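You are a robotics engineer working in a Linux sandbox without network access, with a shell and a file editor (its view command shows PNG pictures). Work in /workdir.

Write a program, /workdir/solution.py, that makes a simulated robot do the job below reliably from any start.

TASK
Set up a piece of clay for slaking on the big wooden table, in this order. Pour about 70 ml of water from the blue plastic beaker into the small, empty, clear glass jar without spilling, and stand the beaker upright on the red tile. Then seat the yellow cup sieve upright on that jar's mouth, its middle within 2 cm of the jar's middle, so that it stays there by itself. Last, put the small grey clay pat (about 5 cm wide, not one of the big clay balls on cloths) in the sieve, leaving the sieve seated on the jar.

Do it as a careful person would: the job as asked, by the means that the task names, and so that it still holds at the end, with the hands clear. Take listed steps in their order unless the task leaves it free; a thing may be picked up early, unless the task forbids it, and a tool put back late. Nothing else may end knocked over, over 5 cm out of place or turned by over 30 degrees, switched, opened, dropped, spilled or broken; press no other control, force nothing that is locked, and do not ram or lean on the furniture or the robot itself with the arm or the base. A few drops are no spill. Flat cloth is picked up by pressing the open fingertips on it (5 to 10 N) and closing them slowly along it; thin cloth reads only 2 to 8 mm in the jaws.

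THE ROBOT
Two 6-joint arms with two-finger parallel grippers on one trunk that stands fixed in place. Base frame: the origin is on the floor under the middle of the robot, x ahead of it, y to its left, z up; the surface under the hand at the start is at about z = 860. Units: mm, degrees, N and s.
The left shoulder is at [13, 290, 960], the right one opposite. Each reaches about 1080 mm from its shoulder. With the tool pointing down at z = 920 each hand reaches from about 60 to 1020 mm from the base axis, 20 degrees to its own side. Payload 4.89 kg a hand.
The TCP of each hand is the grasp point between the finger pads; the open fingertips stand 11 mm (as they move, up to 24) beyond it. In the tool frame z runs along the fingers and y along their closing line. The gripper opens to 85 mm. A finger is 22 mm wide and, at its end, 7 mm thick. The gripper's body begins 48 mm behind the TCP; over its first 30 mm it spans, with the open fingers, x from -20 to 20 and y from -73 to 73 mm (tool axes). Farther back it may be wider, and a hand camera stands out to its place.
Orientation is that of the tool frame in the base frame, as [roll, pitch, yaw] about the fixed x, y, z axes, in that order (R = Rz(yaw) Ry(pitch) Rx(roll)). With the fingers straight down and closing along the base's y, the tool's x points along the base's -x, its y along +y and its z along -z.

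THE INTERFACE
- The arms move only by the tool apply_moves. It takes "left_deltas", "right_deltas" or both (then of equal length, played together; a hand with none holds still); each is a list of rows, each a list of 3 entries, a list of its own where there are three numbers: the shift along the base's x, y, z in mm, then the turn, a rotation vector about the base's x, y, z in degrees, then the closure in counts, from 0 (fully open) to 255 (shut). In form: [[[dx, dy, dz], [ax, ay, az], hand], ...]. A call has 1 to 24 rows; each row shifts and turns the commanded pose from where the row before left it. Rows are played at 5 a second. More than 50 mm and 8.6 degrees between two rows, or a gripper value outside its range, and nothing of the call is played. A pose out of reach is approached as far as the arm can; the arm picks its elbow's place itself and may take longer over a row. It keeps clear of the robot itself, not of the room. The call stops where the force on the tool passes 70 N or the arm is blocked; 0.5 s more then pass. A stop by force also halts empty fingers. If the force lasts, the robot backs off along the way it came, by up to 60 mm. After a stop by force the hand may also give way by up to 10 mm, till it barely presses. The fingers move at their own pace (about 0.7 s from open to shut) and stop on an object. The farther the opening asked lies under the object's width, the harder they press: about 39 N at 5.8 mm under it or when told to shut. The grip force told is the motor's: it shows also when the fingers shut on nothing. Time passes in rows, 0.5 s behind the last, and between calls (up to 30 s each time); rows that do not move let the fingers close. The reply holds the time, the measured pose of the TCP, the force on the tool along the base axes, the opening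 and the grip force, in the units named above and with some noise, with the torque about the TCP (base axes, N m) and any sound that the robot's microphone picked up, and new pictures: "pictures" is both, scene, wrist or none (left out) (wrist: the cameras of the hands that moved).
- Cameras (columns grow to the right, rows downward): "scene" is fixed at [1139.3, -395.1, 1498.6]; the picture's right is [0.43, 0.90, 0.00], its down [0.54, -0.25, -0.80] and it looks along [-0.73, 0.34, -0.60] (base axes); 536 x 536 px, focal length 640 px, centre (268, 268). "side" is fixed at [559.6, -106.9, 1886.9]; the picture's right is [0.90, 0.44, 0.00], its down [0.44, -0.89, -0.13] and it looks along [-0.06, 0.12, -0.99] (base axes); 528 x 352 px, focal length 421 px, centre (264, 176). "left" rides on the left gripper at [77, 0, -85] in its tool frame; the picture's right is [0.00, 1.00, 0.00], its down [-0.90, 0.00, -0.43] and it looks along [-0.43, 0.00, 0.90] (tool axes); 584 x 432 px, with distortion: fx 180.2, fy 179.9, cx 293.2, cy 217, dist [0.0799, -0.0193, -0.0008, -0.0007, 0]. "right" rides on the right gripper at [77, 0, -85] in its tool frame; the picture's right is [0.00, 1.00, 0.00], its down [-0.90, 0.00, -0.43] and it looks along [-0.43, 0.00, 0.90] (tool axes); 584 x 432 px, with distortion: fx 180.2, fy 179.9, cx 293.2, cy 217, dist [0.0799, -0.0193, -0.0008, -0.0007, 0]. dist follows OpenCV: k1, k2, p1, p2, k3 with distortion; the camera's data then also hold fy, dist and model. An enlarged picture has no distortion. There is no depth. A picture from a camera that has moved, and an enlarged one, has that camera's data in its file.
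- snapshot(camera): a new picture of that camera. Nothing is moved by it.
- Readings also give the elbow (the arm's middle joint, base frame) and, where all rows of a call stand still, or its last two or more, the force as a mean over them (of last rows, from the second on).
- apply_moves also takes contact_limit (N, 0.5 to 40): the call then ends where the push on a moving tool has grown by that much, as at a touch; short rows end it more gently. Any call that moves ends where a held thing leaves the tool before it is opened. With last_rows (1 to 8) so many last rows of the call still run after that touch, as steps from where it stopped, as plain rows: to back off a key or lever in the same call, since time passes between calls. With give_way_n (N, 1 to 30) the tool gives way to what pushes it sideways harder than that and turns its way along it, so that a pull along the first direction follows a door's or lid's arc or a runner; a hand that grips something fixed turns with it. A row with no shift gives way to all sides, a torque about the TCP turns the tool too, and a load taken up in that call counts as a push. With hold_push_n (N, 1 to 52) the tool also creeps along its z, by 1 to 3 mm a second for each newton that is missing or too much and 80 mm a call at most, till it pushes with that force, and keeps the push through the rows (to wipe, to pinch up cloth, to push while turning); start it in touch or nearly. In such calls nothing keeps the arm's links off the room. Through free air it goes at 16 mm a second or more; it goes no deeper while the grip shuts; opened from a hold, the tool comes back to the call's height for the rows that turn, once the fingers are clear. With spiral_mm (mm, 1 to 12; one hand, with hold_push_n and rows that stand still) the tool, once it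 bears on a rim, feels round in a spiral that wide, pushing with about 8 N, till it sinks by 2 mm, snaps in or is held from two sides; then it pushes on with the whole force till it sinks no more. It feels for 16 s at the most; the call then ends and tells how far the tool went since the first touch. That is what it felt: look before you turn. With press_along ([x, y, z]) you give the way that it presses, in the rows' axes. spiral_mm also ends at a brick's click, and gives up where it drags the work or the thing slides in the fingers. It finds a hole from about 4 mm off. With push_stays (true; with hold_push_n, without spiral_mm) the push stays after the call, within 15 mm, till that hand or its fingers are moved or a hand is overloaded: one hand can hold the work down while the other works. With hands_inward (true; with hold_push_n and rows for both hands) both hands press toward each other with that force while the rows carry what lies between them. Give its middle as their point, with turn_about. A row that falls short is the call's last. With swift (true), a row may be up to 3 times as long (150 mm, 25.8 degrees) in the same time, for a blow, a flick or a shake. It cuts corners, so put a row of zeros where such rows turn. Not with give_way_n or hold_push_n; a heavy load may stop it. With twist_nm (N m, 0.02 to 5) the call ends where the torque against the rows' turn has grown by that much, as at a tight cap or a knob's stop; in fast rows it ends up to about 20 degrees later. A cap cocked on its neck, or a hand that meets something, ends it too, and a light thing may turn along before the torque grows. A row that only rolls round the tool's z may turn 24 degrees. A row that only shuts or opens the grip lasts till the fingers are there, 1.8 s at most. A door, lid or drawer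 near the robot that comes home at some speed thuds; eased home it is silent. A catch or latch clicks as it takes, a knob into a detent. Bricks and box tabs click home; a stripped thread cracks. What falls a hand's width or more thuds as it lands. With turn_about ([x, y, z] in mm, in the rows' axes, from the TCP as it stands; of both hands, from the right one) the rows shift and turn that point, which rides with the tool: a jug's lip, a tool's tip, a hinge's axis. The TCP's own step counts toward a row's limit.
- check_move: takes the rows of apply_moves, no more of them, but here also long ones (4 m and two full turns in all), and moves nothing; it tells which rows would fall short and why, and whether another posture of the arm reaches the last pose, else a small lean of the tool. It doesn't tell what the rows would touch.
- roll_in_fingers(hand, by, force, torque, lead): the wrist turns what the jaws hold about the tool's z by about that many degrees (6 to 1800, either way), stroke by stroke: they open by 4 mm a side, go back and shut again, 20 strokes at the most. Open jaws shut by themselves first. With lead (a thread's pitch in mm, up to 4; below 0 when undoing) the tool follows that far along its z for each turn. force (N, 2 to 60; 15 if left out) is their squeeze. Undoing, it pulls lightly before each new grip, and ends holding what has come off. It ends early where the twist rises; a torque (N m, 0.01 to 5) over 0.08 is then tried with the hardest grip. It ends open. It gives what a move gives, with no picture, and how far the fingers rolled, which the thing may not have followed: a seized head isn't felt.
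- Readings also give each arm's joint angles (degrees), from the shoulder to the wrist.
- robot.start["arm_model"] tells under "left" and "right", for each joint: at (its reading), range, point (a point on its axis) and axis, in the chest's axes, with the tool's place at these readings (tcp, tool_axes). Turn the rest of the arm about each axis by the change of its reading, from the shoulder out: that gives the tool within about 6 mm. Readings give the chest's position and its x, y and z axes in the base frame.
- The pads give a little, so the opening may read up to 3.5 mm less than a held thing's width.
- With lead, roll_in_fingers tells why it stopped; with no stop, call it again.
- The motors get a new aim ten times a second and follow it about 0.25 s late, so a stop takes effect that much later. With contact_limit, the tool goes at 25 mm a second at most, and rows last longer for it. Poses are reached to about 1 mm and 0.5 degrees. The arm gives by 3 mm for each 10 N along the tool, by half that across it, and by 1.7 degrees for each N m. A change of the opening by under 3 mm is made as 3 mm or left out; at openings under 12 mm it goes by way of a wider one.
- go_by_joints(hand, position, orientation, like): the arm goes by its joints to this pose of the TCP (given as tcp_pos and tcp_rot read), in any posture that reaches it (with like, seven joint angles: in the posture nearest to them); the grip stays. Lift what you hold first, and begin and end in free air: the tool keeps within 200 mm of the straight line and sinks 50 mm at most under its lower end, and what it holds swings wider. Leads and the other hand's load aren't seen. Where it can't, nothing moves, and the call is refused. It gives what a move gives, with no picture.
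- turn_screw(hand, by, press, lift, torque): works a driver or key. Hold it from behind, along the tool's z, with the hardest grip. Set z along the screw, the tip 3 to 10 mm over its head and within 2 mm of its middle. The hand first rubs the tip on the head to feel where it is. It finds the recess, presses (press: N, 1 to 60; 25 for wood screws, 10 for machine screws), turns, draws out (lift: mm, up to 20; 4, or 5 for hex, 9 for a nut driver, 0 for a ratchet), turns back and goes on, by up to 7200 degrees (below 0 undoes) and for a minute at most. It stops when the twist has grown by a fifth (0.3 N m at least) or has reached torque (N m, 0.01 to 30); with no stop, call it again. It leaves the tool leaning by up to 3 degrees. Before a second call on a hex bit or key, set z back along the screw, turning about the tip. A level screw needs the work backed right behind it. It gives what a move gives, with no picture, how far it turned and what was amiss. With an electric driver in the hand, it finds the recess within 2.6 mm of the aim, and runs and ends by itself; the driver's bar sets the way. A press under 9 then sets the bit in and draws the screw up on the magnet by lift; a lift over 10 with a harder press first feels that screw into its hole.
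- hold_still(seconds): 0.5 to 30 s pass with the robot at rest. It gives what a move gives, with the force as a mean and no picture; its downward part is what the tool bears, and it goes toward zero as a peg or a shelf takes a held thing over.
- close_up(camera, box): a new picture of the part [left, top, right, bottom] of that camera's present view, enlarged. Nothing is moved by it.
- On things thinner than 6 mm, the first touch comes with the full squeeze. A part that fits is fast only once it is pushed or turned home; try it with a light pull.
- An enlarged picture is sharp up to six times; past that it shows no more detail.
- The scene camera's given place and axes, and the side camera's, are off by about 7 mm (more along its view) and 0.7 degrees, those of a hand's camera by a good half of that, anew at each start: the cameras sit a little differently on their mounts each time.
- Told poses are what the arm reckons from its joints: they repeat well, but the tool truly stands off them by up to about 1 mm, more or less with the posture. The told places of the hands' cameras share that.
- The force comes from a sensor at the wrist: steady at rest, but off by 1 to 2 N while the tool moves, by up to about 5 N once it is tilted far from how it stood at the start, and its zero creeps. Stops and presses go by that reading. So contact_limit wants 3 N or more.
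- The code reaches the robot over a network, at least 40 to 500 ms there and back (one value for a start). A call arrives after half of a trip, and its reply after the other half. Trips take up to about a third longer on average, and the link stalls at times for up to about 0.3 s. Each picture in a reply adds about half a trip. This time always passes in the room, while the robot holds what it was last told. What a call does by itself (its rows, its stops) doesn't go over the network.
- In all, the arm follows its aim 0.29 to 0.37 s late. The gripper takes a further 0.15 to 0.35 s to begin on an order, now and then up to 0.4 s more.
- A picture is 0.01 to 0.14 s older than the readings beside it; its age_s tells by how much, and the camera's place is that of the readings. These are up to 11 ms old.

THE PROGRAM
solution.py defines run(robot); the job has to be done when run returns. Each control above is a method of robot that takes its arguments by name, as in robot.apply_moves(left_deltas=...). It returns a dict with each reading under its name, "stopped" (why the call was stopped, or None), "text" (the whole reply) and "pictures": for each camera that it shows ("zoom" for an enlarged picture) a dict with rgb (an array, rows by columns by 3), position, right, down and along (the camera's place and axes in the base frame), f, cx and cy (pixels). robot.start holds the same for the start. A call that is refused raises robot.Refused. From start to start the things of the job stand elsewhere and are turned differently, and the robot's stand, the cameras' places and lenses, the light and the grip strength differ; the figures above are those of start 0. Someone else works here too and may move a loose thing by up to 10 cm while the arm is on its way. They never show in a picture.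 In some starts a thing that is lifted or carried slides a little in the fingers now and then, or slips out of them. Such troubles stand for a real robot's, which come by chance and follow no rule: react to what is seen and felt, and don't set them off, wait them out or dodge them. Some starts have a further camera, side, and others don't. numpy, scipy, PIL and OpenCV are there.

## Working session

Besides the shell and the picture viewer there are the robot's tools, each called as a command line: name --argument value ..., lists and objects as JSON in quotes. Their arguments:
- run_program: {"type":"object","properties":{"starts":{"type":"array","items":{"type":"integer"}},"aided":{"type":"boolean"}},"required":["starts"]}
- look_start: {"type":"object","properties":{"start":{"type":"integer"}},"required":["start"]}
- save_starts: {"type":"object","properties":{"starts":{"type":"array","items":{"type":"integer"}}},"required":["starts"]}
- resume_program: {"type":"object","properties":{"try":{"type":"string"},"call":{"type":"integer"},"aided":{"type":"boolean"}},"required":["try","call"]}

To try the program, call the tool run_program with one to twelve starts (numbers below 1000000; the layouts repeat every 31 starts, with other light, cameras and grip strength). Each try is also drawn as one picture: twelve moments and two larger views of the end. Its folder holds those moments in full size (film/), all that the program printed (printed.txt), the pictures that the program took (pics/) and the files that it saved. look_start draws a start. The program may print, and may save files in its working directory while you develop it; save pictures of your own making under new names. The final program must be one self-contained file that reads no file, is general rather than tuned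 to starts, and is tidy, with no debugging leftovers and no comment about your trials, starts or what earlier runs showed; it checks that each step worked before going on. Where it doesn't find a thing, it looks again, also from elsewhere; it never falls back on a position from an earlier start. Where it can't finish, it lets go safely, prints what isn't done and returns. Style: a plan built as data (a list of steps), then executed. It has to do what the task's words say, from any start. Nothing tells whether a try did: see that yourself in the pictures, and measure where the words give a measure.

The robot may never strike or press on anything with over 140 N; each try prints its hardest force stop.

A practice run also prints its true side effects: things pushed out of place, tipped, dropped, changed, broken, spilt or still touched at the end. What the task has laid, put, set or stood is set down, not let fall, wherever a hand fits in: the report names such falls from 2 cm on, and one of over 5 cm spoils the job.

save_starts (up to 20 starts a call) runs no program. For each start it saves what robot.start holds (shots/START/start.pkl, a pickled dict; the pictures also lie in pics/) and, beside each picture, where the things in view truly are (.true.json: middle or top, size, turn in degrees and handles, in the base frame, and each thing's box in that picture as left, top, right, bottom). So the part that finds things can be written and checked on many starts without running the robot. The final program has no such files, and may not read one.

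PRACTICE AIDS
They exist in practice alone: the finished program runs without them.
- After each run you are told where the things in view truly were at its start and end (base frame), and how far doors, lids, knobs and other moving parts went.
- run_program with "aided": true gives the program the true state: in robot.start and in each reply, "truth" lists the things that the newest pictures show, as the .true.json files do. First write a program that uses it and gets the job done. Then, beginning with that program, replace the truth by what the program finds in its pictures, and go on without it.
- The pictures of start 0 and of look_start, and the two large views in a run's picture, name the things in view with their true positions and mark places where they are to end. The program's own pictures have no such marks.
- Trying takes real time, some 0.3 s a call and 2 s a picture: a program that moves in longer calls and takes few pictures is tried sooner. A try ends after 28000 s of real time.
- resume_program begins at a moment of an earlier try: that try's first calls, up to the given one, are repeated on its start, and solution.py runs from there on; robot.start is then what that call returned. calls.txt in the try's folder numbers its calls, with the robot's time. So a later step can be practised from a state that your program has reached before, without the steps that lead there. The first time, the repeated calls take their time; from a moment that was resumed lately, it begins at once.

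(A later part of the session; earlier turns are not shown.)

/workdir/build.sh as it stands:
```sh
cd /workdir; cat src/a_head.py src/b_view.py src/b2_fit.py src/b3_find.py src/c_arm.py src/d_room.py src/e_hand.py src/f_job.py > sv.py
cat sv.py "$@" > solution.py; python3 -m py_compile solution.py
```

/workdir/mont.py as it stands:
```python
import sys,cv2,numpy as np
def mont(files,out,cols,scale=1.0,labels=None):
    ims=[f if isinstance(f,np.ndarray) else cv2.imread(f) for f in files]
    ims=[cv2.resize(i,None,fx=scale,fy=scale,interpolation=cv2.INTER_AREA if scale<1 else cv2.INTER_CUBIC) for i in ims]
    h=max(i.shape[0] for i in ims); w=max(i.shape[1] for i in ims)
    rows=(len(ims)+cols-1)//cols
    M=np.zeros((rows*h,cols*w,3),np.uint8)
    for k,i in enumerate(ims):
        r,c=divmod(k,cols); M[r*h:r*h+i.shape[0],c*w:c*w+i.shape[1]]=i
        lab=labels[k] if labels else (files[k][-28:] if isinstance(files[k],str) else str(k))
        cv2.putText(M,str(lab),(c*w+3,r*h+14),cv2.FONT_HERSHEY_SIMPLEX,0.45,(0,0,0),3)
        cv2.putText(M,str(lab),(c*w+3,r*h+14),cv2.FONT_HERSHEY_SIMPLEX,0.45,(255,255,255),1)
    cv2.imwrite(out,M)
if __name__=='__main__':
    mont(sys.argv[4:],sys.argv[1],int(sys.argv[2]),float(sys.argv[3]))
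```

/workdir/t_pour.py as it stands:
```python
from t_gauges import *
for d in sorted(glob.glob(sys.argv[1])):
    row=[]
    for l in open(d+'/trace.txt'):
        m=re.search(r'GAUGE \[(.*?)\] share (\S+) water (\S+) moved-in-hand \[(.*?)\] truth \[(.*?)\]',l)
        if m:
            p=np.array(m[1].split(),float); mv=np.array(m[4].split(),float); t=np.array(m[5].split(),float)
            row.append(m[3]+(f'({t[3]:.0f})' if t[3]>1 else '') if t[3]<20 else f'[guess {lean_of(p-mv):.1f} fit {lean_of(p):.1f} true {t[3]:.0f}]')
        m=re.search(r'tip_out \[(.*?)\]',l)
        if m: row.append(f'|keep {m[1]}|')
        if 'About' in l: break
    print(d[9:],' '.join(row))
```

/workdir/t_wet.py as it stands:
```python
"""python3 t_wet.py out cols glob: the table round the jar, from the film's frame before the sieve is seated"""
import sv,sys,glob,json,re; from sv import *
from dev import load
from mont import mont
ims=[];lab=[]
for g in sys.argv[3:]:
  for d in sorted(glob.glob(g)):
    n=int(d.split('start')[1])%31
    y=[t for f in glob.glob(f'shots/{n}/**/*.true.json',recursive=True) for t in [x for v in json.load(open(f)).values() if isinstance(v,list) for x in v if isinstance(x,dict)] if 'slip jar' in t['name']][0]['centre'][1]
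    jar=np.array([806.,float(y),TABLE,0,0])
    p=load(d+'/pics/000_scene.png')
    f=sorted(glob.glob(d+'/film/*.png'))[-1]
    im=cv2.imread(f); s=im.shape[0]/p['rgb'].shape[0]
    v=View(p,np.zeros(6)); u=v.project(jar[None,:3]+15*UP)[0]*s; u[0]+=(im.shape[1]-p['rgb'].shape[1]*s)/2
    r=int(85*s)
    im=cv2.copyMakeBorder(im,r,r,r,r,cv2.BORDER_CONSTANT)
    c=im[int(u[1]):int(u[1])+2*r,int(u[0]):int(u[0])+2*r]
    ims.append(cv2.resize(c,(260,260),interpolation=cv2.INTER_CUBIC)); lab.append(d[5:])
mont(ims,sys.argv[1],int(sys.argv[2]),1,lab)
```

run_program --starts '[2,20,26,100,101,103,46,51,52,53,54,55]' --aided true

```text
start 2: the program ran to its end; ended at 245 s after 186 calls; force stops 0; side effects: none; picture: runs/025_start2/film.png
truly, at the start (base frame, mm): empty casting beaker middle [561.0, -106.0, 910.0], turned 96.0 degrees; slip jar middle [806.0, -115.0, 889.0], turned 180.0 degrees; glazed tile middle [384.0, -110.0, 864.0], turned 127.0 degrees; cup sieve middle [450.0, 100.0, 883.0], turned 180.0 degrees; clay pat middle [563.0, 114.0, 874.0], turned -28.0 degrees; paint palette middle [370.0, 500.0, 867.0], turned -156.0 degrees
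truly, at the end (base frame, mm): empty casting beaker middle [384.0, -109.0, 919.0], turned -116.0 degrees; slip jar middle [806.0, -115.0, 889.0], turned 180.0 degrees; glazed tile middle [384.0, -110.0, 864.0], turned 127.0 degrees; cup sieve middle [804.0, -112.0, 941.0], turned 127.0 degrees; clay pat middle [799.0, -110.0, 936.0], turned -27.0 degrees; bisque bowl middle [350.0, 650.0, 891.0], turned 160.0 degrees; paint palette middle [370.0, 500.0, 867.0], turned -156.0 degrees; paint brush middle [370.0, 760.0, 864.0], turned -171.0 degrees; underglaze pen middle [370.0, 785.0, 864.0], turned 179.0 degrees
truly, parts that move: window side turntable plate turns from 0 (shut) to 360 (open) degrees: 0 at the start, 0 to 0 on the way, 0 at the end
[81] About 70 ml have gone into the jar.
[186] All steps are done.
[186] real 875 cpu 32

start 20: the program ran to its end; ended at 283 s after 187 calls; force stops 0; side effects: none; picture: runs/025_start20/film.png
truly, at the start (base frame, mm): empty casting beaker middle [473.0, -65.0, 910.0], turned 63.0 degrees; slip jar middle [806.0, -165.0, 889.0], turned 180.0 degrees; glazed tile middle [240.0, 65.0, 864.0], turned 150.0 degrees; cup sieve middle [450.0, 50.0, 883.0], turned 180.0 degrees; clay pat middle [640.0, -144.0, 874.0], turned 98.0 degrees; clay ball middle [561.0, -564.0, 958.0]; window side turntable plate middle [578.0, -544.0, 911.0], turned to 0.0 degrees (shut 0.0, open 360.0); calico cloth middle [570.0, -560.0, 921.0], its own corners [[753.0, -509.0, 911.0], [518.0, -381.0, 915.0], [406.0, -602.0, 882.0], [622.0, -716.0, 876.0]], 100% lying open; window side turntable middle [578.0, -544.0, 879.0], turned -180.0 degrees; paint palette middle [370.0, 450.0, 867.0], turned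 -156.0 degrees
truly, at the end (base frame, mm): empty casting beaker middle [240.0, 65.0, 919.0], turned 105.0 degrees; slip jar middle [806.0, -165.0, 889.0], turned 180.0 degrees; glazed tile middle [240.0, 65.0, 864.0], turned 150.0 degrees; cup sieve middle [806.0, -165.0, 941.0], turned -23.0 degrees; clay pat middle [811.0, -162.0, 936.0], turned 65.0 degrees; bisque bowl middle [350.0, 600.0, 891.0], turned 160.0 degrees; paint brush middle [370.0, 710.0, 864.0], turned -171.0 degrees; underglaze pen middle [370.0, 735.0, 864.0], turned 179.0 degrees; paint palette middle [370.0, 450.0, 867.0], turned -156.0 degrees
truly, parts that move: window side turntable plate turns from 0 (shut) to 360 (open) degrees: 0 at the start, 0 to 0 on the way, 0 at the end
[81] About 68 ml have gone into the jar.
[187] All steps are done.
[187] real 1029 cpu 30

start 26: the program ran to its end; ended at 270 s after 186 calls; force stops 0; side effects: none; picture: runs/025_start26/film.png
truly, at the start (base frame, mm): empty casting beaker middle [425.0, -214.0, 910.0], turned 123.0 degrees; slip jar middle [805.0, -165.0, 889.0], turned 180.0 degrees; glazed tile middle [257.0, 11.0, 864.0], turned 39.0 degrees; cup sieve middle [450.0, 50.0, 883.0], turned 180.0 degrees; clay pat middle [774.0, 2.0, 874.0], turned 52.0 degrees; paint palette middle [370.0, 450.0, 867.0], turned -156.0 degrees
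truly, at the end (base frame, mm): empty casting beaker middle [256.0, 10.0, 919.0], turned 168.0 degrees; slip jar middle [805.0, -165.0, 889.0], turned 180.0 degrees; glazed tile middle [257.0, 11.0, 864.0], turned 39.0 degrees; cup sieve middle [804.0, -165.0, 941.0], turned 15.0 degrees; clay pat middle [808.0, -170.0, 936.0], turned 22.0 degrees; bisque bowl middle [350.0, 600.0, 891.0], turned 160.0 degrees; paint brush middle [370.0, 710.0, 864.0], turned -171.0 degrees; underglaze pen middle [370.0, 735.0, 864.0], turned 179.0 degrees; paint palette middle [370.0, 450.0, 867.0], turned -156.0 degrees
truly, parts that move: window side turntable plate turns from 0 (shut) to 360 (open) degrees: 0 at the start, 0 to 0 on the way, 0 at the end
[80] About 69 ml have gone into the jar.
[186] All steps are done.
[186] real 907 cpu 31

start 100: the program ran to its end; ended at 291 s after 202 calls; force stops 0; side effects: none; picture: runs/025_start100/film.png
truly, at the start (base frame, mm): empty casting beaker middle [600.0, -118.0, 910.0], turned -52.0 degrees; slip jar middle [806.0, -15.0, 889.0], turned 180.0 degrees; glazed tile middle [273.0, 1.0, 864.0], turned -163.0 degrees; cup sieve middle [450.0, 200.0, 883.0], turned 180.0 degrees; clay pat middle [557.0, 161.0, 874.0], turned 154.0 degrees; clay ball middle [561.0, -414.0, 958.0]; window side turntable plate middle [578.0, -394.0, 911.0], turned to 0.0 degrees (shut 0.0, open 360.0); calico cloth middle [569.0, -410.0, 921.0], its own corners [[753.0, -359.0, 911.0], [518.0, -231.0, 915.0], [406.0, -452.0, 882.0], [622.0, -566.0, 876.0]], 100% lying open
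truly, at the end (base frame, mm): empty casting beaker middle [273.0, 1.0, 919.0], turned 20.0 degrees; slip jar middle [806.0, -15.0, 889.0], turned 180.0 degrees; glazed tile middle [273.0, 1.0, 864.0], turned -163.0 degrees; cup sieve middle [806.0, -16.0, 941.0], turned 173.0 degrees; clay pat middle [806.0, -16.0, 936.0], turned 144.0 degrees; paint palette middle [370.0, 600.0, 867.0], turned -156.0 degrees; bisque bowl middle [350.0, 750.0, 891.0], turned 160.0 degrees
truly, parts that move: window side turntable plate turns from 0 (shut) to 360 (open) degrees: 0 at the start, 0 to 0 on the way, 0 at the end
[81] About 71 ml have gone into the jar.
[149] MOVED pat [557. 161. 860.   0.] -> [613. 177. 860.   0.] tcp [554.0, 151.2, 933.1]
[202] All steps are done.
[202] real 1003 cpu 32

start 101: the program ran to its end; ended at 259 s after 187 calls; force stops 0; side effects: none; picture: runs/025_start101/film.png
truly, at the start (base frame, mm): empty casting beaker middle [509.0, -148.0, 910.0], turned 137.0 degrees; slip jar middle [806.0, -15.0, 889.0], turned 180.0 degrees; glazed tile middle [322.0, 194.0, 864.0], turned 63.0 degrees; cup sieve middle [450.0, 200.0, 883.0], turned 180.0 degrees; clay pat middle [437.0, 19.0, 874.0], turned -147.0 degrees; clay ball middle [561.0, -414.0, 958.0]; window side turntable plate middle [578.0, -394.0, 911.0], turned to 0.0 degrees (shut 0.0, open 360.0); calico cloth middle [569.0, -410.0, 921.0], its own corners [[753.0, -359.0, 911.0], [518.0, -231.0, 915.0], [406.0, -452.0, 882.0], [622.0, -566.0, 876.0]], 100% lying open; window side turntable middle [578.0, -394.0, 879.0], turned 180.0 degrees
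truly, at the end (base frame, mm): empty casting beaker middle [321.0, 193.0, 919.0], turned 45.0 degrees; slip jar middle [806.0, -15.0, 889.0], turned 180.0 degrees; glazed tile middle [322.0, 194.0, 864.0], turned 63.0 degrees; cup sieve middle [806.0, -16.0, 941.0], turned -41.0 degrees; clay pat middle [812.0, -17.0, 936.0], turned -119.0 degrees; paint palette middle [370.0, 600.0, 867.0], turned -156.0 degrees; bisque bowl middle [350.0, 750.0, 891.0], turned 160.0 degrees
truly, parts that move: window side turntable plate turns from 0 (shut) to 360 (open) degrees: 0 at the start, 0 to 0 on the way, 0 at the end
[80] About 69 ml have gone into the jar.
[187] All steps are done.
[187] real 980 cpu 30

start 103: the program ran to its end; ended at 276 s after 201 calls; force stops 0; side effects: none; picture: runs/025_start103/film.png
truly, at the start (base frame, mm): empty casting beaker middle [367.0, -173.0, 910.0], turned 110.0 degrees; slip jar middle [806.0, -15.0, 889.0], turned 180.0 degrees; glazed tile middle [396.0, -45.0, 864.0], turned -45.0 degrees; cup sieve middle [450.0, 200.0, 883.0], turned 180.0 degrees; clay pat middle [602.0, 77.0, 874.0], turned 86.0 degrees
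truly, at the end (base frame, mm): empty casting beaker middle [397.0, -44.0, 919.0], turned -177.0 degrees; slip jar middle [806.0, -15.0, 889.0], turned 180.0 degrees; glazed tile middle [396.0, -45.0, 864.0], turned -45.0 degrees; cup sieve middle [806.0, -15.0, 941.0], turned -158.0 degrees; clay pat middle [812.0, -17.0, 936.0], turned 102.0 degrees; paint palette middle [370.0, 600.0, 867.0], turned -156.0 degrees; bisque bowl middle [350.0, 750.0, 891.0], turned 160.0 degrees
truly, parts that move: window side turntable plate turns from 0 (shut) to 360 (open) degrees: 0 at the start, 0 to 0 on the way, 0 at the end
[81] About 69 ml have gone into the jar.
[149] MOVED pat [602.  77. 860.   0.] -> [514. 114. 860.   0.] tcp [606.0, 86.8, 933.4]
[201] All steps are done.
[201] real 1005 cpu 34

start 46: the program ran to its end; ended at 314 s after 185 calls; force stops 0; side effects: none; picture: runs/025_start46/film.png
truly, at the start (base frame, mm): empty casting beaker middle [684.0, -41.0, 910.0], turned -119.0 degrees; slip jar middle [806.0, -15.0, 889.0], turned 180.0 degrees; glazed tile middle [279.0, -135.0, 864.0], turned 124.0 degrees; cup sieve middle [450.0, 200.0, 883.0], turned 180.0 degrees; clay pat middle [546.0, 37.0, 874.0], turned -138.0 degrees; clay ball middle [561.0, -414.0, 958.0]; window side turntable plate middle [578.0, -394.0, 911.0], turned to 0.0 degrees (shut 0.0, open 360.0); calico cloth middle [569.0, -410.0, 921.0], its own corners [[753.0, -359.0, 911.0], [518.0, -231.0, 915.0], [406.0, -452.0, 882.0], [622.0, -566.0, 876.0]], 100% lying open
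truly, at the end (base frame, mm): empty casting beaker middle [280.0, -135.0, 919.0], turned -150.0 degrees; slip jar middle [806.0, -15.0, 889.0], turned 180.0 degrees; glazed tile middle [279.0, -135.0, 864.0], turned 124.0 degrees; cup sieve middle [806.0, -16.0, 941.0], turned 172.0 degrees; clay pat middle [809.0, -21.0, 936.0], turned -138.0 degrees; paint palette middle [370.0, 600.0, 867.0], turned -156.0 degrees; bisque bowl middle [350.0, 750.0, 891.0], turned 160.0 degrees
truly, parts that move: window side turntable plate turns from 0 (shut) to 360 (open) degrees: 0 at the start, 0 to 0 on the way, 0 at the end
[80] About 71 ml have gone into the jar.
[185] All steps are done.
[185] real 1098 cpu 30

start 51: the program ran to its end; ended at 368 s after 206 calls; force stops 0; side effects: none; picture: runs/025_start51/film.png
truly, at the start (base frame, mm): empty casting beaker middle [473.0, -65.0, 910.0], turned 63.0 degrees; slip jar middle [805.0, -165.0, 889.0], turned 180.0 degrees; glazed tile middle [240.0, 65.0, 864.0], turned 150.0 degrees; cup sieve middle [450.0, 50.0, 883.0], turned 180.0 degrees; clay pat middle [640.0, -144.0, 874.0], turned 98.0 degrees; clay ball middle [561.0, -564.0, 958.0]; window side turntable plate middle [578.0, -544.0, 911.0], turned to 0.0 degrees (shut 0.0, open 360.0); calico cloth middle [569.0, -560.0, 921.0], its own corners [[753.0, -509.0, 911.0], [518.0, -381.0, 915.0], [406.0, -602.0, 882.0], [622.0, -716.0, 876.0]], 100% lying open
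truly, at the end (base frame, mm): empty casting beaker middle [240.0, 65.0, 919.0], turned 92.0 degrees; slip jar middle [806.0, -165.0, 889.0], turned 180.0 degrees; glazed tile middle [240.0, 65.0, 864.0], turned 150.0 degrees; cup sieve middle [804.0, -163.0, 941.0], turned 97.0 degrees; clay pat middle [804.0, -159.0, 936.0], turned 70.0 degrees; bisque bowl middle [350.0, 600.0, 891.0], turned 160.0 degrees; paint brush middle [370.0, 710.0, 864.0], turned -171.0 degrees; underglaze pen middle [370.0, 735.0, 864.0], turned 179.0 degrees; paint palette middle [370.0, 450.0, 867.0], turned -156.0 degrees
truly, parts that move: window side turntable plate turns from 0 (shut) to 360 (open) degrees: 0 at the start, 0 to 0 on the way, 0 at the end
[82] About 68 ml have gone into the jar.
[111] MOVED sieve [450.  50. 860.   0.] -> [387.  38. 860.   0.] tcp [463.1, -3.4, 944.5]
[206] All steps are done.
[206] real 1292 cpu 43

start 52: the program ran to its end; ended at 257 s after 186 calls; force stops 0; side effects: none; picture: runs/025_start52/film.png
truly, at the start (base frame, mm): empty casting beaker middle [566.0, -63.0, 910.0], turned -127.0 degrees; slip jar middle [806.0, -115.0, 889.0], turned 180.0 degrees; glazed tile middle [254.0, -199.0, 864.0], turned -91.0 degrees; cup sieve middle [450.0, 100.0, 883.0], turned 180.0 degrees; clay pat middle [717.0, 163.0, 874.0], turned -134.0 degrees
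truly, at the end (base frame, mm): empty casting beaker middle [253.0, -198.0, 919.0], turned -6.0 degrees; slip jar middle [806.0, -115.0, 889.0], turned -180.0 degrees; glazed tile middle [254.0, -199.0, 864.0], turned -91.0 degrees; cup sieve middle [804.0, -112.0, 941.0], turned 127.0 degrees; clay pat middle [803.0, -107.0, 936.0], turned -137.0 degrees; bisque bowl middle [350.0, 650.0, 891.0], turned 160.0 degrees; paint palette middle [370.0, 500.0, 867.0], turned -156.0 degrees; paint brush middle [370.0, 760.0, 864.0], turned -171.0 degrees; underglaze pen middle [370.0, 785.0, 864.0], turned 179.0 degrees
truly, parts that move: window side turntable plate turns from 0 (shut) to 360 (open) degrees: 0 at the start, 0 to 0 on the way, 0 at the end
[81] About 66 ml have gone into the jar.
[186] All steps are done.
[186] real 981 cpu 30

start 53: the program ran to its end; ended at 261 s after 187 calls; force stops 0; side effects: none; picture: runs/025_start53/film.png
truly, at the start (base frame, mm): empty casting beaker middle [312.0, 48.0, 910.0], turned 112.0 degrees; slip jar middle [806.0, -65.0, 889.0], turned 180.0 degrees; glazed tile middle [563.0, -31.0, 864.0], turned -108.0 degrees; cup sieve middle [450.0, 150.0, 883.0], turned 180.0 degrees; clay pat middle [724.0, 63.0, 874.0], turned -114.0 degrees; clay ball middle [561.0, -464.0, 958.0]; window side turntable plate middle [578.0, -444.0, 911.0], turned to 0.0 degrees (shut 0.0, open 360.0); calico cloth middle [569.0, -460.0, 921.0], its own corners [[753.0, -409.0, 911.0], [518.0, -281.0, 915.0], [406.0, -502.0, 882.0], [622.0, -616.0, 876.0]], 100% lying open; window side turntable middle [578.0, -444.0, 879.0], turned 180.0 degrees
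truly, at the end (base frame, mm): empty casting beaker middle [564.0, -32.0, 919.0], turned -56.0 degrees; slip jar middle [806.0, -65.0, 889.0], turned 180.0 degrees; glazed tile middle [563.0, -31.0, 864.0], turned -108.0 degrees; cup sieve middle [805.0, -65.0, 941.0], turned 160.0 degrees; clay pat middle [808.0, -67.0, 936.0], turned -161.0 degrees; bisque bowl middle [350.0, 700.0, 891.0], turned 160.0 degrees; paint palette middle [370.0, 550.0, 867.0], turned -156.0 degrees; paint brush middle [370.0, 810.0, 864.0], turned -171.0 degrees; underglaze pen middle [370.0, 835.0, 864.0], turned 179.0 degrees
truly, parts that move: window side turntable plate turns from 0 (shut) to 360 (open) degrees: 0 at the start, 0 to 0 on the way, 0 at the end
[81] About 69 ml have gone into the jar.
[187] All steps are done.
[187] real 1001 cpu 30

start 54: the program ran to its end; ended at 273 s after 187 calls; force stops 0; side effects: none; picture: runs/025_start54/film.png
truly, at the start (base frame, mm): empty casting beaker middle [268.0, -115.0, 910.0], turned -41.0 degrees; slip jar middle [806.0, -115.0, 889.0], turned 180.0 degrees; glazed tile middle [494.0, -32.0, 864.0], turned -92.0 degrees; cup sieve middle [450.0, 100.0, 883.0], turned 180.0 degrees; clay pat middle [613.0, -191.0, 874.0], turned 117.0 degrees; clay ball middle [561.0, -514.0, 958.0]; window side turntable plate middle [578.0, -494.0, 911.0], turned to 0.0 degrees (shut 0.0, open 360.0); calico cloth middle [569.0, -510.0, 921.0], its own corners [[753.0, -459.0, 911.0], [518.0, -331.0, 915.0], [406.0, -552.0, 882.0], [622.0, -666.0, 876.0]], 100% lying open; window side turntable middle [578.0, -494.0, 879.0], turned 180.0 degrees
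truly, at the end (base frame, mm): empty casting beaker middle [494.0, -32.0, 919.0], turned -41.0 degrees; slip jar middle [805.0, -115.0, 889.0], turned 180.0 degrees; glazed tile middle [494.0, -32.0, 864.0], turned -92.0 degrees; cup sieve middle [804.0, -115.0, 941.0], turned -77.0 degrees; clay pat middle [810.0, -117.0, 936.0], turned 75.0 degrees; bisque bowl middle [350.0, 650.0, 891.0], turned 160.0 degrees; paint palette middle [370.0, 500.0, 867.0], turned -156.0 degrees; paint brush middle [370.0, 760.0, 864.0], turned -171.0 degrees; underglaze pen middle [370.0, 785.0, 864.0], turned 179.0 degrees
truly, parts that move: window side turntable plate turns from 0 (shut) to 360 (open) degrees: 0 at the start, 0 to 0 on the way, 0 at the end
[81] About 68 ml have gone into the jar.
[187] All steps are done.
[187] real 974 cpu 29

start 55: the program ran to its end; ended at 258 s after 186 calls; force stops 0; side effects: none; picture: runs/025_start55/film.png
truly, at the start (base frame, mm): empty casting beaker middle [497.0, -127.0, 910.0], turned 180.0 degrees; slip jar middle [806.0, -115.0, 889.0], turned 180.0 degrees; glazed tile middle [333.0, -150.0, 864.0], turned 160.0 degrees; cup sieve middle [450.0, 100.0, 883.0], turned 180.0 degrees; clay pat middle [652.0, -101.0, 874.0], turned -6.0 degrees; clay ball middle [561.0, -514.0, 958.0]
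truly, at the end (base frame, mm): empty casting beaker middle [333.0, -150.0, 919.0], turned 162.0 degrees; slip jar middle [806.0, -115.0, 889.0], turned 180.0 degrees; glazed tile middle [333.0, -150.0, 864.0], turned 160.0 degrees; cup sieve middle [805.0, -116.0, 941.0], turned 156.0 degrees; clay pat middle [809.0, -118.0, 936.0], turned -7.0 degrees; bisque bowl middle [350.0, 650.0, 891.0], turned 160.0 degrees; paint palette middle [370.0, 500.0, 867.0], turned -156.0 degrees; paint brush middle [370.0, 760.0, 864.0], turned -171.0 degrees; underglaze pen middle [370.0, 785.0, 864.0], turned 179.0 degrees
truly, parts that move: window side turntable plate turns from 0 (shut) to 360 (open) degrees: 0 at the start, 0 to 0 on the way, 0 at the end
[80] About 71 ml have gone into the jar.
[186] All steps are done.
[186] real 889 cpu 31
```

```bash
cd /workdir && sh build.sh && md5sum solution.py && grep -c -E 'truth|pickle|open\(' solution.py; awk 'length>120 {print FILENAME": "FNR": "length}' solution.py; python3 t_pour.py 'runs/025*'; python3 t_wet.py /tmp/wet3.png 6 'runs/025*'; diff solution_018.py solution.py
```

```text
1b4609b41332c24ed9281780a1e11919  solution.py
0
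start100 121.7 |keep 51.7| 118.7 120.4 [guess 35.8 fit 36.0 true 36] 50.9
start101 124.3 |keep 54.3| 122.1 123.4 [guess 35.9 fit 35.9 true 36] 55.6
start103 120.3 |keep 50.3| 117.3 119.3 [guess 35.9 fit 35.9 true 36] 50.9
start2 119.2 |keep 49.2| 116.9 118.1 [guess 35.9 fit 36.0 true 36] 48.8
start20 118.6 |keep 48.6| 118.0 117.2 [guess 36.2 fit 36.2 true 36] 50.1
start26 117.0 |keep 47.0| 115.6 116.5 [guess 35.8 fit 35.8 true 36] 48.3
start46 96.5 |keep 26.5| 96.6 97.5 [guess 35.7 fit 36.0 true 36] 25.2
start51 106.9 |keep 36.9| 106.5 105.3 [guess 35.8 fit 35.7 true 36] 38.6
start52 125.1 |keep 55.1| 122.9 123.8 [guess 35.8 fit 35.8 true 36] 59.3
start53 104.6 |keep 34.6| 100.8(2) 103.4 [guess 35.7 fit 35.7 true 36] 35.8
start54 112.6 |keep 42.6| 112.1 112.1 [guess 35.9 fit 36.0 true 36] 44.7
start55 103.0 |keep 33.0| 103.4(2) 102.9 [guess 36.3 fit 35.9 true 36] 32.3
697a698,700
>     def still(self, count):
>         return [[[0, 0, 0], [0, 0, 0], self.closure]] * count
> 
702,703c705,706
<     def follow(self, path, pace):
<         for rows in self.rows(path, pace):
---
>     def perform(self, calls, goal):
>         for rows in calls:
707c710
<         if np.linalg.norm(self.frame[0] - path[-1, :3]) > 8:
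---
>         if np.linalg.norm(self.frame[0] - goal[:3]) > 8:
709a713,721
>     def follow(self, path, pace):
>         self.perform(self.rows(path, pace), path[-1])
> 
>     def stroke(self, path, pace, dwell, return_pace):
>         """Follow a path, dwell for some rows and come back, in one call so that no delay adds to the dwell."""
>         rows = [*itertools.chain(*self.rows(path, pace)), *self.still(dwell),
>                 *itertools.chain(*self.rows(path[::-1], return_pace))]
>         self.perform([rows[k:k + 24] for k in range(0, len(rows), 24)], path[0])
> 
731c743
<         self.play([[[0, 0, 0], [0, 0, 0], self.closure]] * 3)
---
>         self.play(self.still(3))
774c786
< POUR_HEAD = 3.8
---
> POUR_HEAD = 6.3
1102c1114,1117
<         """Pour into the jar until the beaker keeps only so much."""
---
>         """Pour into the jar until the beaker keeps only so much.
> 
>         The flow is started and cut off in one brisk stroke, as a trickle would run down the beaker's outside.
>         """
1105c1120,1121
<         ready, last = min(tilt_for(self.water, 0) - 12, 36), tilt_for(keep, POUR_HEAD)
---
>         brink, last = tilt_for(self.water, 0) - 8, tilt_for(keep, POUR_HEAD)
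>         ready = min(brink - 4, 36)
1109,1110c1125,1126
<         def tilt(start, end, pace):
<             hand.follow(line(hand.pose, *self.pouring_path(*choice, start, end)), pace)
---
>         def tilt(start, end):
>             return line(hand.pose, *self.pouring_path(*choice, start, end))
1115c1131
<         tilt(0, ready, hand.TIPPING)
---
>         hand.follow(tilt(0, ready), hand.TIPPING)
1118,1119c1134,1135
<         tilt(ready, last, hand.POURING)
<         hand.rest(2.0)
---
>         hand.follow(tilt(ready, brink), hand.TIPPING)
>         hand.stroke(tilt(brink, last), hand.POURING, 2, hand.TIPPING)
1121c1137
<         tilt(last, 0, hand.TIPPING)
---
>         hand.follow(tilt(brink, 0), hand.TIPPING)
```

View /tmp/wet3.png

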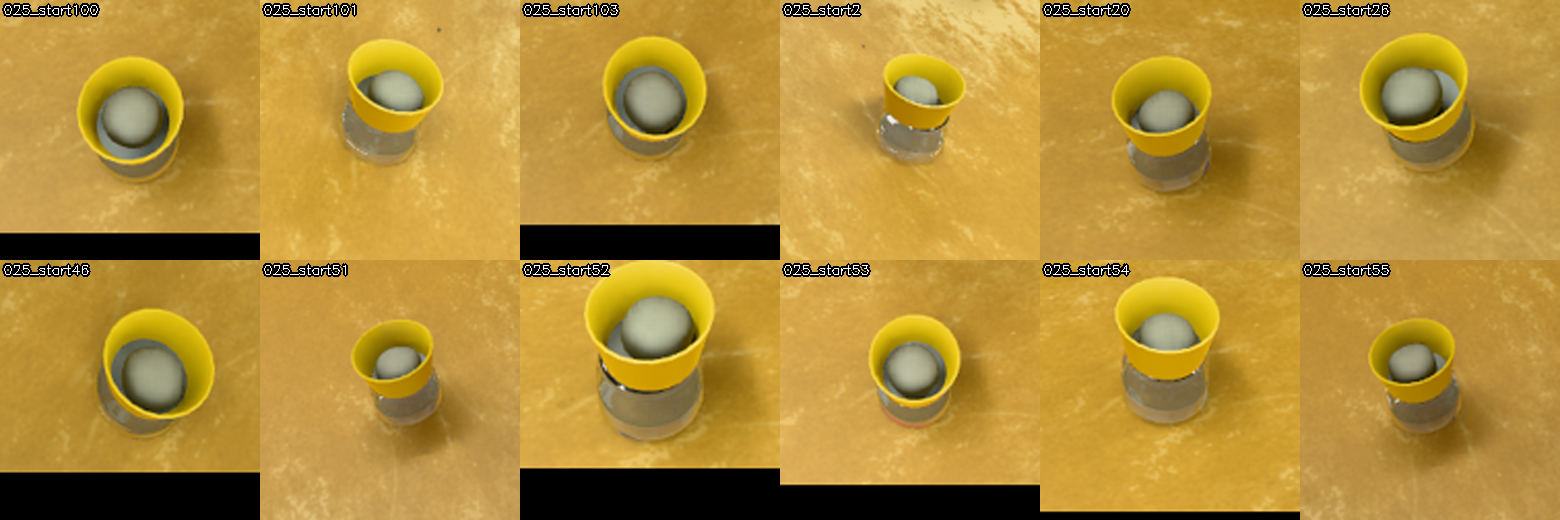

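run_program --starts '[112,113,114,115,116,117,118,119,120,121,122,123]' --aided false

```text
start 112: the program ran to its end; ended at 326 s after 224 calls; force stops 0; side effects: none; picture: runs/026_start112/film.png
truly, at the start (base frame, mm): empty casting beaker middle [620.0, -133.0, 910.0], turned 15.0 degrees; slip jar middle [806.0, -115.0, 889.0], turned 180.0 degrees; glazed tile middle [476.0, -94.0, 864.0], turned -47.0 degrees; cup sieve middle [450.0, 100.0, 883.0], turned 180.0 degrees; clay pat middle [658.0, 199.0, 874.0], turned -79.0 degrees; clay ball middle [561.0, -514.0, 958.0]; window side turntable plate middle [578.0, -494.0, 911.0], turned to 0.0 degrees (shut 0.0, open 360.0); calico cloth middle [569.0, -510.0, 921.0], its own corners [[753.0, -459.0, 911.0], [518.0, -331.0, 915.0], [406.0, -552.0, 882.0], [622.0, -666.0, 876.0]], 100% lying open; window side turntable middle [578.0, -494.0, 879.0], turned 180.0 degrees
truly, at the end (base frame, mm): empty casting beaker middle [476.0, -90.0, 919.0], turned 151.0 degrees; slip jar middle [806.0, -115.0, 889.0], turned 180.0 degrees; glazed tile middle [476.0, -94.0, 864.0], turned -47.0 degrees; cup sieve middle [806.0, -119.0, 941.0], turned 20.0 degrees; clay pat middle [811.0, -119.0, 936.0], turned 101.0 degrees; bisque bowl middle [350.0, 650.0, 891.0], turned 160.0 degrees; paint palette middle [370.0, 500.0, 867.0], turned -156.0 degrees; paint brush middle [370.0, 760.0, 864.0], turned -171.0 degrees; underglaze pen middle [370.0, 785.0, 864.0], turned 179.0 degrees
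truly, parts that move: window side turntable plate turns from 0 (shut) to 360 (open) degrees: 0 at the start, 0 to 0 on the way, 0 at the end
About 68 ml have gone into the jar.
Could not yet seat the sieve on the jar: the sieve has slid in the fingers
All steps are done.

start 113: the program ran to its end; ended at 292 s after 187 calls; force stops 0; side effects: none; picture: runs/026_start113/film.png
truly, at the start (base frame, mm): empty casting beaker middle [473.0, -65.0, 910.0], turned 63.0 degrees; slip jar middle [806.0, -165.0, 889.0], turned 180.0 degrees; glazed tile middle [240.0, 65.0, 864.0], turned 150.0 degrees; cup sieve middle [450.0, 50.0, 883.0], turned 180.0 degrees; clay pat middle [640.0, -144.0, 874.0], turned 98.0 degrees; clay ball middle [561.0, -564.0, 958.0]; window side turntable plate middle [578.0, -544.0, 911.0], turned to 0.0 degrees (shut 0.0, open 360.0); calico cloth middle [570.0, -560.0, 921.0], its own corners [[753.0, -509.0, 911.0], [518.0, -381.0, 915.0], [406.0, -602.0, 882.0], [622.0, -716.0, 876.0]], 100% lying open; window side turntable middle [578.0, -544.0, 879.0], turned -180.0 degrees; paint palette middle [370.0, 450.0, 867.0], turned -156.0 degrees
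truly, at the end (base frame, mm): empty casting beaker middle [240.0, 65.0, 919.0], turned 93.0 degrees; slip jar middle [806.0, -165.0, 889.0], turned -180.0 degrees; glazed tile middle [240.0, 65.0, 864.0], turned 150.0 degrees; cup sieve middle [808.0, -166.0, 941.0], turned -172.0 degrees; clay pat middle [803.0, -167.0, 936.0], turned 56.0 degrees; bisque bowl middle [350.0, 600.0, 891.0], turned 160.0 degrees; paint brush middle [370.0, 710.0, 864.0], turned -171.0 degrees; underglaze pen middle [370.0, 735.0, 864.0], turned 179.0 degrees; paint palette middle [370.0, 450.0, 867.0], turned -156.0 degrees
truly, parts that move: window side turntable plate turns from 0 (shut) to 360 (open) degrees: 0 at the start, 0 to 0 on the way, 0 at the end
About 69 ml have gone into the jar.
All steps are done.

start 114: the program ran to its end; ended at 297 s after 188 calls; force stops 0; side effects: none; picture: runs/026_start114/film.png
truly, at the start (base frame, mm): empty casting beaker middle [566.0, -63.0, 910.0], turned -127.0 degrees; slip jar middle [806.0, -115.0, 889.0], turned 180.0 degrees; glazed tile middle [254.0, -199.0, 864.0], turned -91.0 degrees; cup sieve middle [450.0, 100.0, 883.0], turned 180.0 degrees; clay pat middle [717.0, 163.0, 874.0], turned -134.0 degrees; clay ball middle [561.0, -514.0, 958.0]; window side turntable plate middle [578.0, -494.0, 911.0], turned to 0.0 degrees (shut 0.0, open 360.0); calico cloth middle [569.0, -510.0, 921.0], its own corners [[753.0, -459.0, 911.0], [518.0, -331.0, 915.0], [406.0, -552.0, 882.0], [622.0, -666.0, 876.0]], 100% lying open; window side turntable middle [578.0, -494.0, 879.0], turned 180.0 degrees
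truly, at the end (base frame, mm): empty casting beaker middle [253.0, -200.0, 919.0], turned -36.0 degrees; slip jar middle [806.0, -115.0, 889.0], turned 180.0 degrees; glazed tile middle [254.0, -199.0, 864.0], turned -91.0 degrees; cup sieve middle [805.0, -115.0, 941.0], turned -6.0 degrees; clay pat middle [799.0, -112.0, 936.0], turned 80.0 degrees; bisque bowl middle [350.0, 650.0, 891.0], turned 160.0 degrees; paint palette middle [370.0, 500.0, 867.0], turned -156.0 degrees
truly, parts that move: window side turntable plate turns from 0 (shut) to 360 (open) degrees: 0 at the start, 0 to 0 on the way, 0 at the end
About 70 ml have gone into the jar.
All steps are done.

start 115: the program ran to its end; ended at 317 s after 238 calls; force stops 0; side effects: none; picture: runs/026_start115/film.png
truly, at the start (base frame, mm): empty casting beaker middle [312.0, 48.0, 910.0], turned 112.0 degrees; slip jar middle [806.0, -65.0, 889.0], turned 180.0 degrees; glazed tile middle [563.0, -31.0, 864.0], turned -108.0 degrees; cup sieve middle [450.0, 150.0, 883.0], turned 180.0 degrees; clay pat middle [724.0, 63.0, 874.0], turned -114.0 degrees; paint palette middle [370.0, 550.0, 867.0], turned -156.0 degrees; clay ball middle [561.0, -464.0, 958.0]
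truly, at the end (base frame, mm): empty casting beaker middle [563.0, -30.0, 919.0], turned 120.0 degrees; slip jar middle [806.0, -65.0, 889.0], turned 180.0 degrees; glazed tile middle [563.0, -31.0, 864.0], turned -108.0 degrees; cup sieve middle [806.0, -67.0, 941.0], turned 150.0 degrees; clay pat middle [803.0, -71.0, 936.0], turned -18.0 degrees; bisque bowl middle [350.0, 700.0, 891.0], turned 160.0 degrees; paint palette middle [370.0, 550.0, 867.0], turned -156.0 degrees; paint brush middle [370.0, 810.0, 864.0], turned -171.0 degrees; underglaze pen middle [370.0, 835.0, 864.0], turned 179.0 degrees
truly, parts that move: window side turntable plate turns from 0 (shut) to 360 (open) degrees: 0 at the start, 0 to 0 on the way, 0 at the end
About 68 ml have gone into the jar.
Could not yet stand the beaker on the tile: the beaker has slid in the fingers
Could not yet put the pat in the sieve: stopped in row 5 (right hand): the held thing left the tool; the commanded pose is now the measured one
All steps are done.

start 116: the program ran to its end; ended at 354 s after 253 calls; force stops 0; side effects: none; picture: runs/026_start116/film.png
truly, at the start (base frame, mm): empty casting beaker middle [268.0, -115.0, 910.0], turned -41.0 degrees; slip jar middle [806.0, -115.0, 889.0], turned 180.0 degrees; glazed tile middle [494.0, -32.0, 864.0], turned -92.0 degrees; cup sieve middle [450.0, 100.0, 883.0], turned 180.0 degrees; clay pat middle [613.0, -191.0, 874.0], turned 117.0 degrees; clay ball middle [561.0, -514.0, 958.0]; window side turntable plate middle [578.0, -494.0, 911.0], turned to 0.0 degrees (shut 0.0, open 360.0); calico cloth middle [569.0, -510.0, 921.0], its own corners [[753.0, -459.0, 911.0], [518.0, -331.0, 915.0],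 [406.0, -552.0, 882.0], [622.0, -666.0, 876.0]], 100% lying open; window side turntable middle [578.0, -494.0, 879.0], turned 180.0 degrees
truly, at the end (base frame, mm): empty casting beaker middle [495.0, -32.0, 919.0], turned -30.0 degrees; slip jar middle [806.0, -115.0, 889.0], turned 180.0 degrees; glazed tile middle [494.0, -32.0, 864.0], turned -92.0 degrees; cup sieve middle [809.0, -115.0, 941.0], turned -52.0 degrees; clay pat middle [812.0, -120.0, 936.0], turned 72.0 degrees; bisque bowl middle [350.0, 650.0, 891.0], turned 160.0 degrees; paint palette middle [370.0, 500.0, 867.0], turned -156.0 degrees; paint brush middle [370.0, 760.0, 864.0], turned -171.0 degrees; underglaze pen middle [370.0, 785.0, 864.0], turned 179.0 degrees
truly, parts that move: window side turntable plate turns from 0 (shut) to 360 (open) degrees: 0 at the start, 0 to 0 on the way, 0 at the end
Could not yet pour 70 ml into the jar: the beaker has slid in the fingers
About 71 ml have gone into the jar.
Could not yet stand the beaker on the tile: the beaker has slid in the fingers
All steps are done.

start 117: the program ran to its end; ended at 252 s after 186 calls; force stops 0; side effects: none; picture: runs/026_start117/film.png
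truly, at the start (base frame, mm): empty casting beaker middle [497.0, -127.0, 910.0], turned 180.0 degrees; slip jar middle [806.0, -115.0, 889.0], turned 180.0 degrees; glazed tile middle [333.0, -150.0, 864.0], turned 160.0 degrees; cup sieve middle [450.0, 100.0, 883.0], turned 180.0 degrees; clay pat middle [652.0, -101.0, 874.0], turned -6.0 degrees; clay ball middle [561.0, -514.0, 958.0]; window side turntable plate middle [578.0, -494.0, 911.0], turned to 0.0 degrees (shut 0.0, open 360.0); calico cloth middle [569.0, -510.0, 921.0], its own corners [[753.0, -459.0, 911.0], [518.0, -331.0, 915.0], [406.0, -552.0, 882.0], [622.0, -666.0, 876.0]], 100% lying open; window side turntable middle [578.0, -494.0, 879.0], turned 180.0 degrees
truly, at the end (base frame, mm): empty casting beaker middle [333.0, -150.0, 919.0], turned 165.0 degrees; slip jar middle [806.0, -115.0, 889.0], turned 180.0 degrees; glazed tile middle [333.0, -150.0, 864.0], turned 160.0 degrees; cup sieve middle [805.0, -116.0, 941.0], turned -179.0 degrees; clay pat middle [806.0, -117.0, 936.0], turned -4.0 degrees; bisque bowl middle [350.0, 650.0, 891.0], turned 160.0 degrees; paint palette middle [370.0, 500.0, 867.0], turned -156.0 degrees
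truly, parts that move: window side turntable plate turns from 0 (shut) to 360 (open) degrees: 0 at the start, 0 to 0 on the way, 0 at the end
About 69 ml have gone into the jar.
All steps are done.

start 118: the program ran to its end; ended at 275 s after 186 calls; force stops 0; side effects: none; picture: runs/026_start118/film.png
truly, at the start (base frame, mm): empty casting beaker middle [655.0, -198.0, 910.0], turned -89.0 degrees; slip jar middle [806.0, -115.0, 889.0], turned 180.0 degrees; glazed tile middle [252.0, -99.0, 864.0], turned -3.0 degrees; cup sieve middle [450.0, 100.0, 883.0], turned 180.0 degrees; clay pat middle [659.0, 6.0, 874.0], turned -85.0 degrees; clay ball middle [561.0, -514.0, 958.0]; window side turntable plate middle [578.0, -494.0, 911.0], turned to 0.0 degrees (shut 0.0, open 360.0); calico cloth middle [569.0, -510.0, 921.0], its own corners [[753.0, -459.0, 911.0], [518.0, -331.0, 915.0], [406.0, -552.0, 882.0], [622.0, -666.0, 876.0]], 100% lying open; window side turntable middle [578.0, -494.0, 879.0], turned 180.0 degrees; paint palette middle [370.0, 500.0, 867.0], turned -156.0 degrees
truly, at the end (base frame, mm): empty casting beaker middle [253.0, -100.0, 919.0], turned -89.0 degrees; slip jar middle [806.0, -115.0, 889.0], turned 180.0 degrees; glazed tile middle [252.0, -99.0, 864.0], turned -3.0 degrees; cup sieve middle [806.0, -115.0, 941.0], turned -91.0 degrees; clay pat middle [805.0, -110.0, 936.0], turned -89.0 degrees; bisque bowl middle [350.0, 650.0, 891.0], turned 160.0 degrees; paint palette middle [370.0, 500.0, 867.0], turned -156.0 degrees; paint brush middle [370.0, 760.0, 864.0], turned -171.0 degrees; underglaze pen middle [370.0, 785.0, 864.0], turned 179.0 degrees
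truly, parts that move: window side turntable plate turns from 0 (shut) to 360 (open) degrees: 0 at the start, 0 to 0 on the way, 0 at the end
About 69 ml have gone into the jar.
All steps are done.

start 119: the program ran to its end; ended at 277 s after 187 calls; force stops 0; side effects: none; picture: runs/026_start119/film.png
truly, at the start (base frame, mm): empty casting beaker middle [425.0, -214.0, 910.0], turned 123.0 degrees; slip jar middle [806.0, -165.0, 889.0], turned 180.0 degrees; glazed tile middle [257.0, 11.0, 864.0], turned 39.0 degrees; cup sieve middle [450.0, 50.0, 883.0], turned 180.0 degrees; clay pat middle [774.0, 2.0, 874.0], turned 52.0 degrees; clay ball middle [561.0, -564.0, 958.0]; window side turntable plate middle [578.0, -544.0, 911.0], turned to 0.0 degrees (shut 0.0, open 360.0); calico cloth middle [570.0, -560.0, 921.0], its own corners [[753.0, -509.0, 911.0], [518.0, -381.0, 915.0], [406.0, -602.0, 882.0], [622.0, -716.0, 876.0]], 100% lying open; window side turntable middle [578.0, -544.0, 879.0], turned -180.0 degrees
truly, at the end (base frame, mm): empty casting beaker middle [256.0, 11.0, 919.0], turned 175.0 degrees; slip jar middle [806.0, -165.0, 889.0], turned 180.0 degrees; glazed tile middle [257.0, 11.0, 864.0], turned 39.0 degrees; cup sieve middle [805.0, -164.0, 941.0], turned 26.0 degrees; clay pat middle [811.0, -167.0, 936.0], turned -144.0 degrees; bisque bowl middle [350.0, 600.0, 891.0], turned 160.0 degrees; paint brush middle [370.0, 710.0, 864.0], turned -171.0 degrees; underglaze pen middle [370.0, 735.0, 864.0], turned 179.0 degrees; paint palette middle [370.0, 450.0, 867.0], turned -156.0 degrees
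truly, parts that move: window side turntable plate turns from 0 (shut) to 360 (open) degrees: 0 at the start, 0 to 0 on the way, 0 at the end
About 72 ml have gone into the jar.
All steps are done.

start 120: the program ran to its end; ended at 243 s after 185 calls; force stops 0; side effects: none; picture: runs/026_start120/film.png
truly, at the start (base frame, mm): empty casting beaker middle [682.0, -133.0, 910.0], turned 79.0 degrees; slip jar middle [806.0, -15.0, 889.0], turned 180.0 degrees; glazed tile middle [299.0, -78.0, 864.0], turned 50.0 degrees; cup sieve middle [450.0, 200.0, 883.0], turned 180.0 degrees; clay pat middle [429.0, -44.0, 874.0], turned -127.0 degrees; clay ball middle [561.0, -414.0, 958.0]; window side turntable plate middle [578.0, -394.0, 911.0], turned to 0.0 degrees (shut 0.0, open 360.0); calico cloth middle [570.0, -410.0, 921.0], its own corners [[753.0, -359.0, 911.0], [518.0, -231.0, 915.0], [406.0, -452.0, 882.0], [622.0, -566.0, 876.0]], 100% lying open; window side turntable middle [578.0, -394.0, 879.0], turned -180.0 degrees
truly, at the end (base frame, mm): empty casting beaker middle [299.0, -78.0, 919.0], turned 155.0 degrees; slip jar middle [806.0, -15.0, 889.0], turned 180.0 degrees; glazed tile middle [299.0, -78.0, 864.0], turned 50.0 degrees; cup sieve middle [806.0, -14.0, 941.0], turned -146.0 degrees; clay pat middle [802.0, -19.0, 936.0], turned -63.0 degrees; paint palette middle [370.0, 600.0, 867.0], turned -156.0 degrees; bisque bowl middle [350.0, 750.0, 891.0], turned 160.0 degrees
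truly, parts that move: window side turntable plate turns from 0 (shut) to 360 (open) degrees: 0 at the start, 0 to 0 on the way, 0 at the end
About 70 ml have gone into the jar.
All steps are done.

start 121: the program ran to its end; ended at 285 s after 202 calls; force stops 0; side effects: none; picture: runs/026_start121/film.png
truly, at the start (base frame, mm): empty casting beaker middle [438.0, 80.0, 910.0], turned -73.0 degrees; slip jar middle [806.0, -15.0, 889.0], turned 180.0 degrees; glazed tile middle [320.0, -139.0, 864.0], turned -145.0 degrees; cup sieve middle [450.0, 200.0, 883.0], turned 180.0 degrees; clay pat middle [691.0, 74.0, 874.0], turned 14.0 degrees; clay ball middle [561.0, -414.0, 958.0]; window side turntable plate middle [578.0, -394.0, 911.0], turned to 0.0 degrees (shut 0.0, open 360.0); calico cloth middle [569.0, -410.0, 921.0], its own corners [[753.0, -359.0, 911.0], [518.0, -231.0, 915.0], [406.0, -452.0, 882.0], [622.0, -566.0, 876.0]], 100% lying open; window side turntable middle [578.0, -394.0, 879.0], turned 180.0 degrees; paint palette middle [370.0, 600.0, 867.0], turned -156.0 degrees
truly, at the end (base frame, mm): empty casting beaker middle [320.0, -139.0, 919.0], turned -58.0 degrees; slip jar middle [806.0, -15.0, 889.0], turned 180.0 degrees; glazed tile middle [320.0, -139.0, 864.0], turned -145.0 degrees; cup sieve middle [808.0, -14.0, 941.0], turned -69.0 degrees; clay pat middle [814.0, -14.0, 936.0], turned 73.0 degrees; paint palette middle [370.0, 600.0, 867.0], turned -156.0 degrees; bisque bowl middle [350.0, 750.0, 891.0], turned 160.0 degrees; clay ball middle [561.0, -414.0, 958.0]
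truly, parts that move: window side turntable plate turns from 0 (shut) to 360 (open) degrees: 0 at the start, 0 to 0 on the way, 0 at the end
About 71 ml have gone into the jar.
All steps are done.

start 122: the program ran to its end; ended at 305 s after 187 calls; force stops 0; side effects: none; picture: runs/026_start122/film.png
truly, at the start (base frame, mm): empty casting beaker middle [672.0, -215.0, 910.0], turned 105.0 degrees; slip jar middle [806.0, -115.0, 889.0], turned 180.0 degrees; glazed tile middle [255.0, 37.0, 864.0], turned -126.0 degrees; cup sieve middle [450.0, 100.0, 883.0], turned 180.0 degrees; clay pat middle [785.0, 173.0, 874.0], turned -26.0 degrees; clay ball middle [561.0, -514.0, 958.0]; window side turntable plate middle [578.0, -494.0, 911.0], turned to 0.0 degrees (shut 0.0, open 360.0); calico cloth middle [569.0, -510.0, 921.0], its own corners [[753.0, -459.0, 911.0], [518.0, -331.0, 915.0], [406.0, -552.0, 882.0], [622.0, -666.0, 876.0]], 100% lying open; window side turntable middle [578.0, -494.0, 879.0], turned 180.0 degrees
truly, at the end (base frame, mm): empty casting beaker middle [255.0, 36.0, 919.0], turned 90.0 degrees; slip jar middle [806.0, -115.0, 889.0], turned 180.0 degrees; glazed tile middle [255.0, 37.0, 864.0], turned -126.0 degrees; cup sieve middle [805.0, -116.0, 941.0], turned 91.0 degrees; clay pat middle [805.0, -116.0, 936.0], turned -179.0 degrees; bisque bowl middle [350.0, 650.0, 891.0], turned 160.0 degrees; paint palette middle [370.0, 500.0, 867.0], turned -156.0 degrees; paint brush middle [370.0, 760.0, 864.0], turned -171.0 degrees; underglaze pen middle [370.0, 785.0, 864.0], turned 179.0 degrees
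truly, parts that move: window side turntable plate turns from 0 (shut) to 360 (open) degrees: 0 at the start, 0 to 0 on the way, 0 at the end
About 68 ml have gone into the jar.
All steps are done.

start 123: the program ran to its end; ended at 273 s after 187 calls; force stops 0; side effects: none; picture: runs/026_start123/film.png
truly, at the start (base frame, mm): empty casting beaker middle [264.0, -176.0, 910.0], turned -70.0 degrees; slip jar middle [806.0, -15.0, 889.0], turned 180.0 degrees; glazed tile middle [500.0, -22.0, 864.0], turned 117.0 degrees; cup sieve middle [450.0, 200.0, 883.0], turned 180.0 degrees; clay pat middle [664.0, 19.0, 874.0], turned 165.0 degrees; clay ball middle [561.0, -414.0, 958.0]; window side turntable plate middle [578.0, -394.0, 911.0], turned to 0.0 degrees (shut 0.0, open 360.0); calico cloth middle [569.0, -410.0, 921.0], its own corners [[753.0, -359.0, 911.0], [518.0, -231.0, 915.0], [406.0, -452.0, 882.0], [622.0, -566.0, 876.0]], 100% lying open; window side turntable middle [578.0, -394.0, 879.0], turned 180.0 degrees
truly, at the end (base frame, mm): empty casting beaker middle [499.0, -22.0, 919.0], turned 65.0 degrees; slip jar middle [806.0, -15.0, 889.0], turned 180.0 degrees; glazed tile middle [500.0, -22.0, 864.0], turned 117.0 degrees; cup sieve middle [805.0, -16.0, 941.0], turned -7.0 degrees; clay pat middle [808.0, -11.0, 936.0], turned 138.0 degrees; paint palette middle [370.0, 600.0, 867.0], turned -156.0 degrees; bisque bowl middle [350.0, 750.0, 891.0], turned 160.0 degrees; clay ball middle [561.0, -414.0, 958.0]
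truly, parts that move: window side turntable plate turns from 0 (shut) to 360 (open) degrees: 0 at the start, 0 to 0 on the way, 0 at the end
About 69 ml have gone into the jar.
All steps are done.
```

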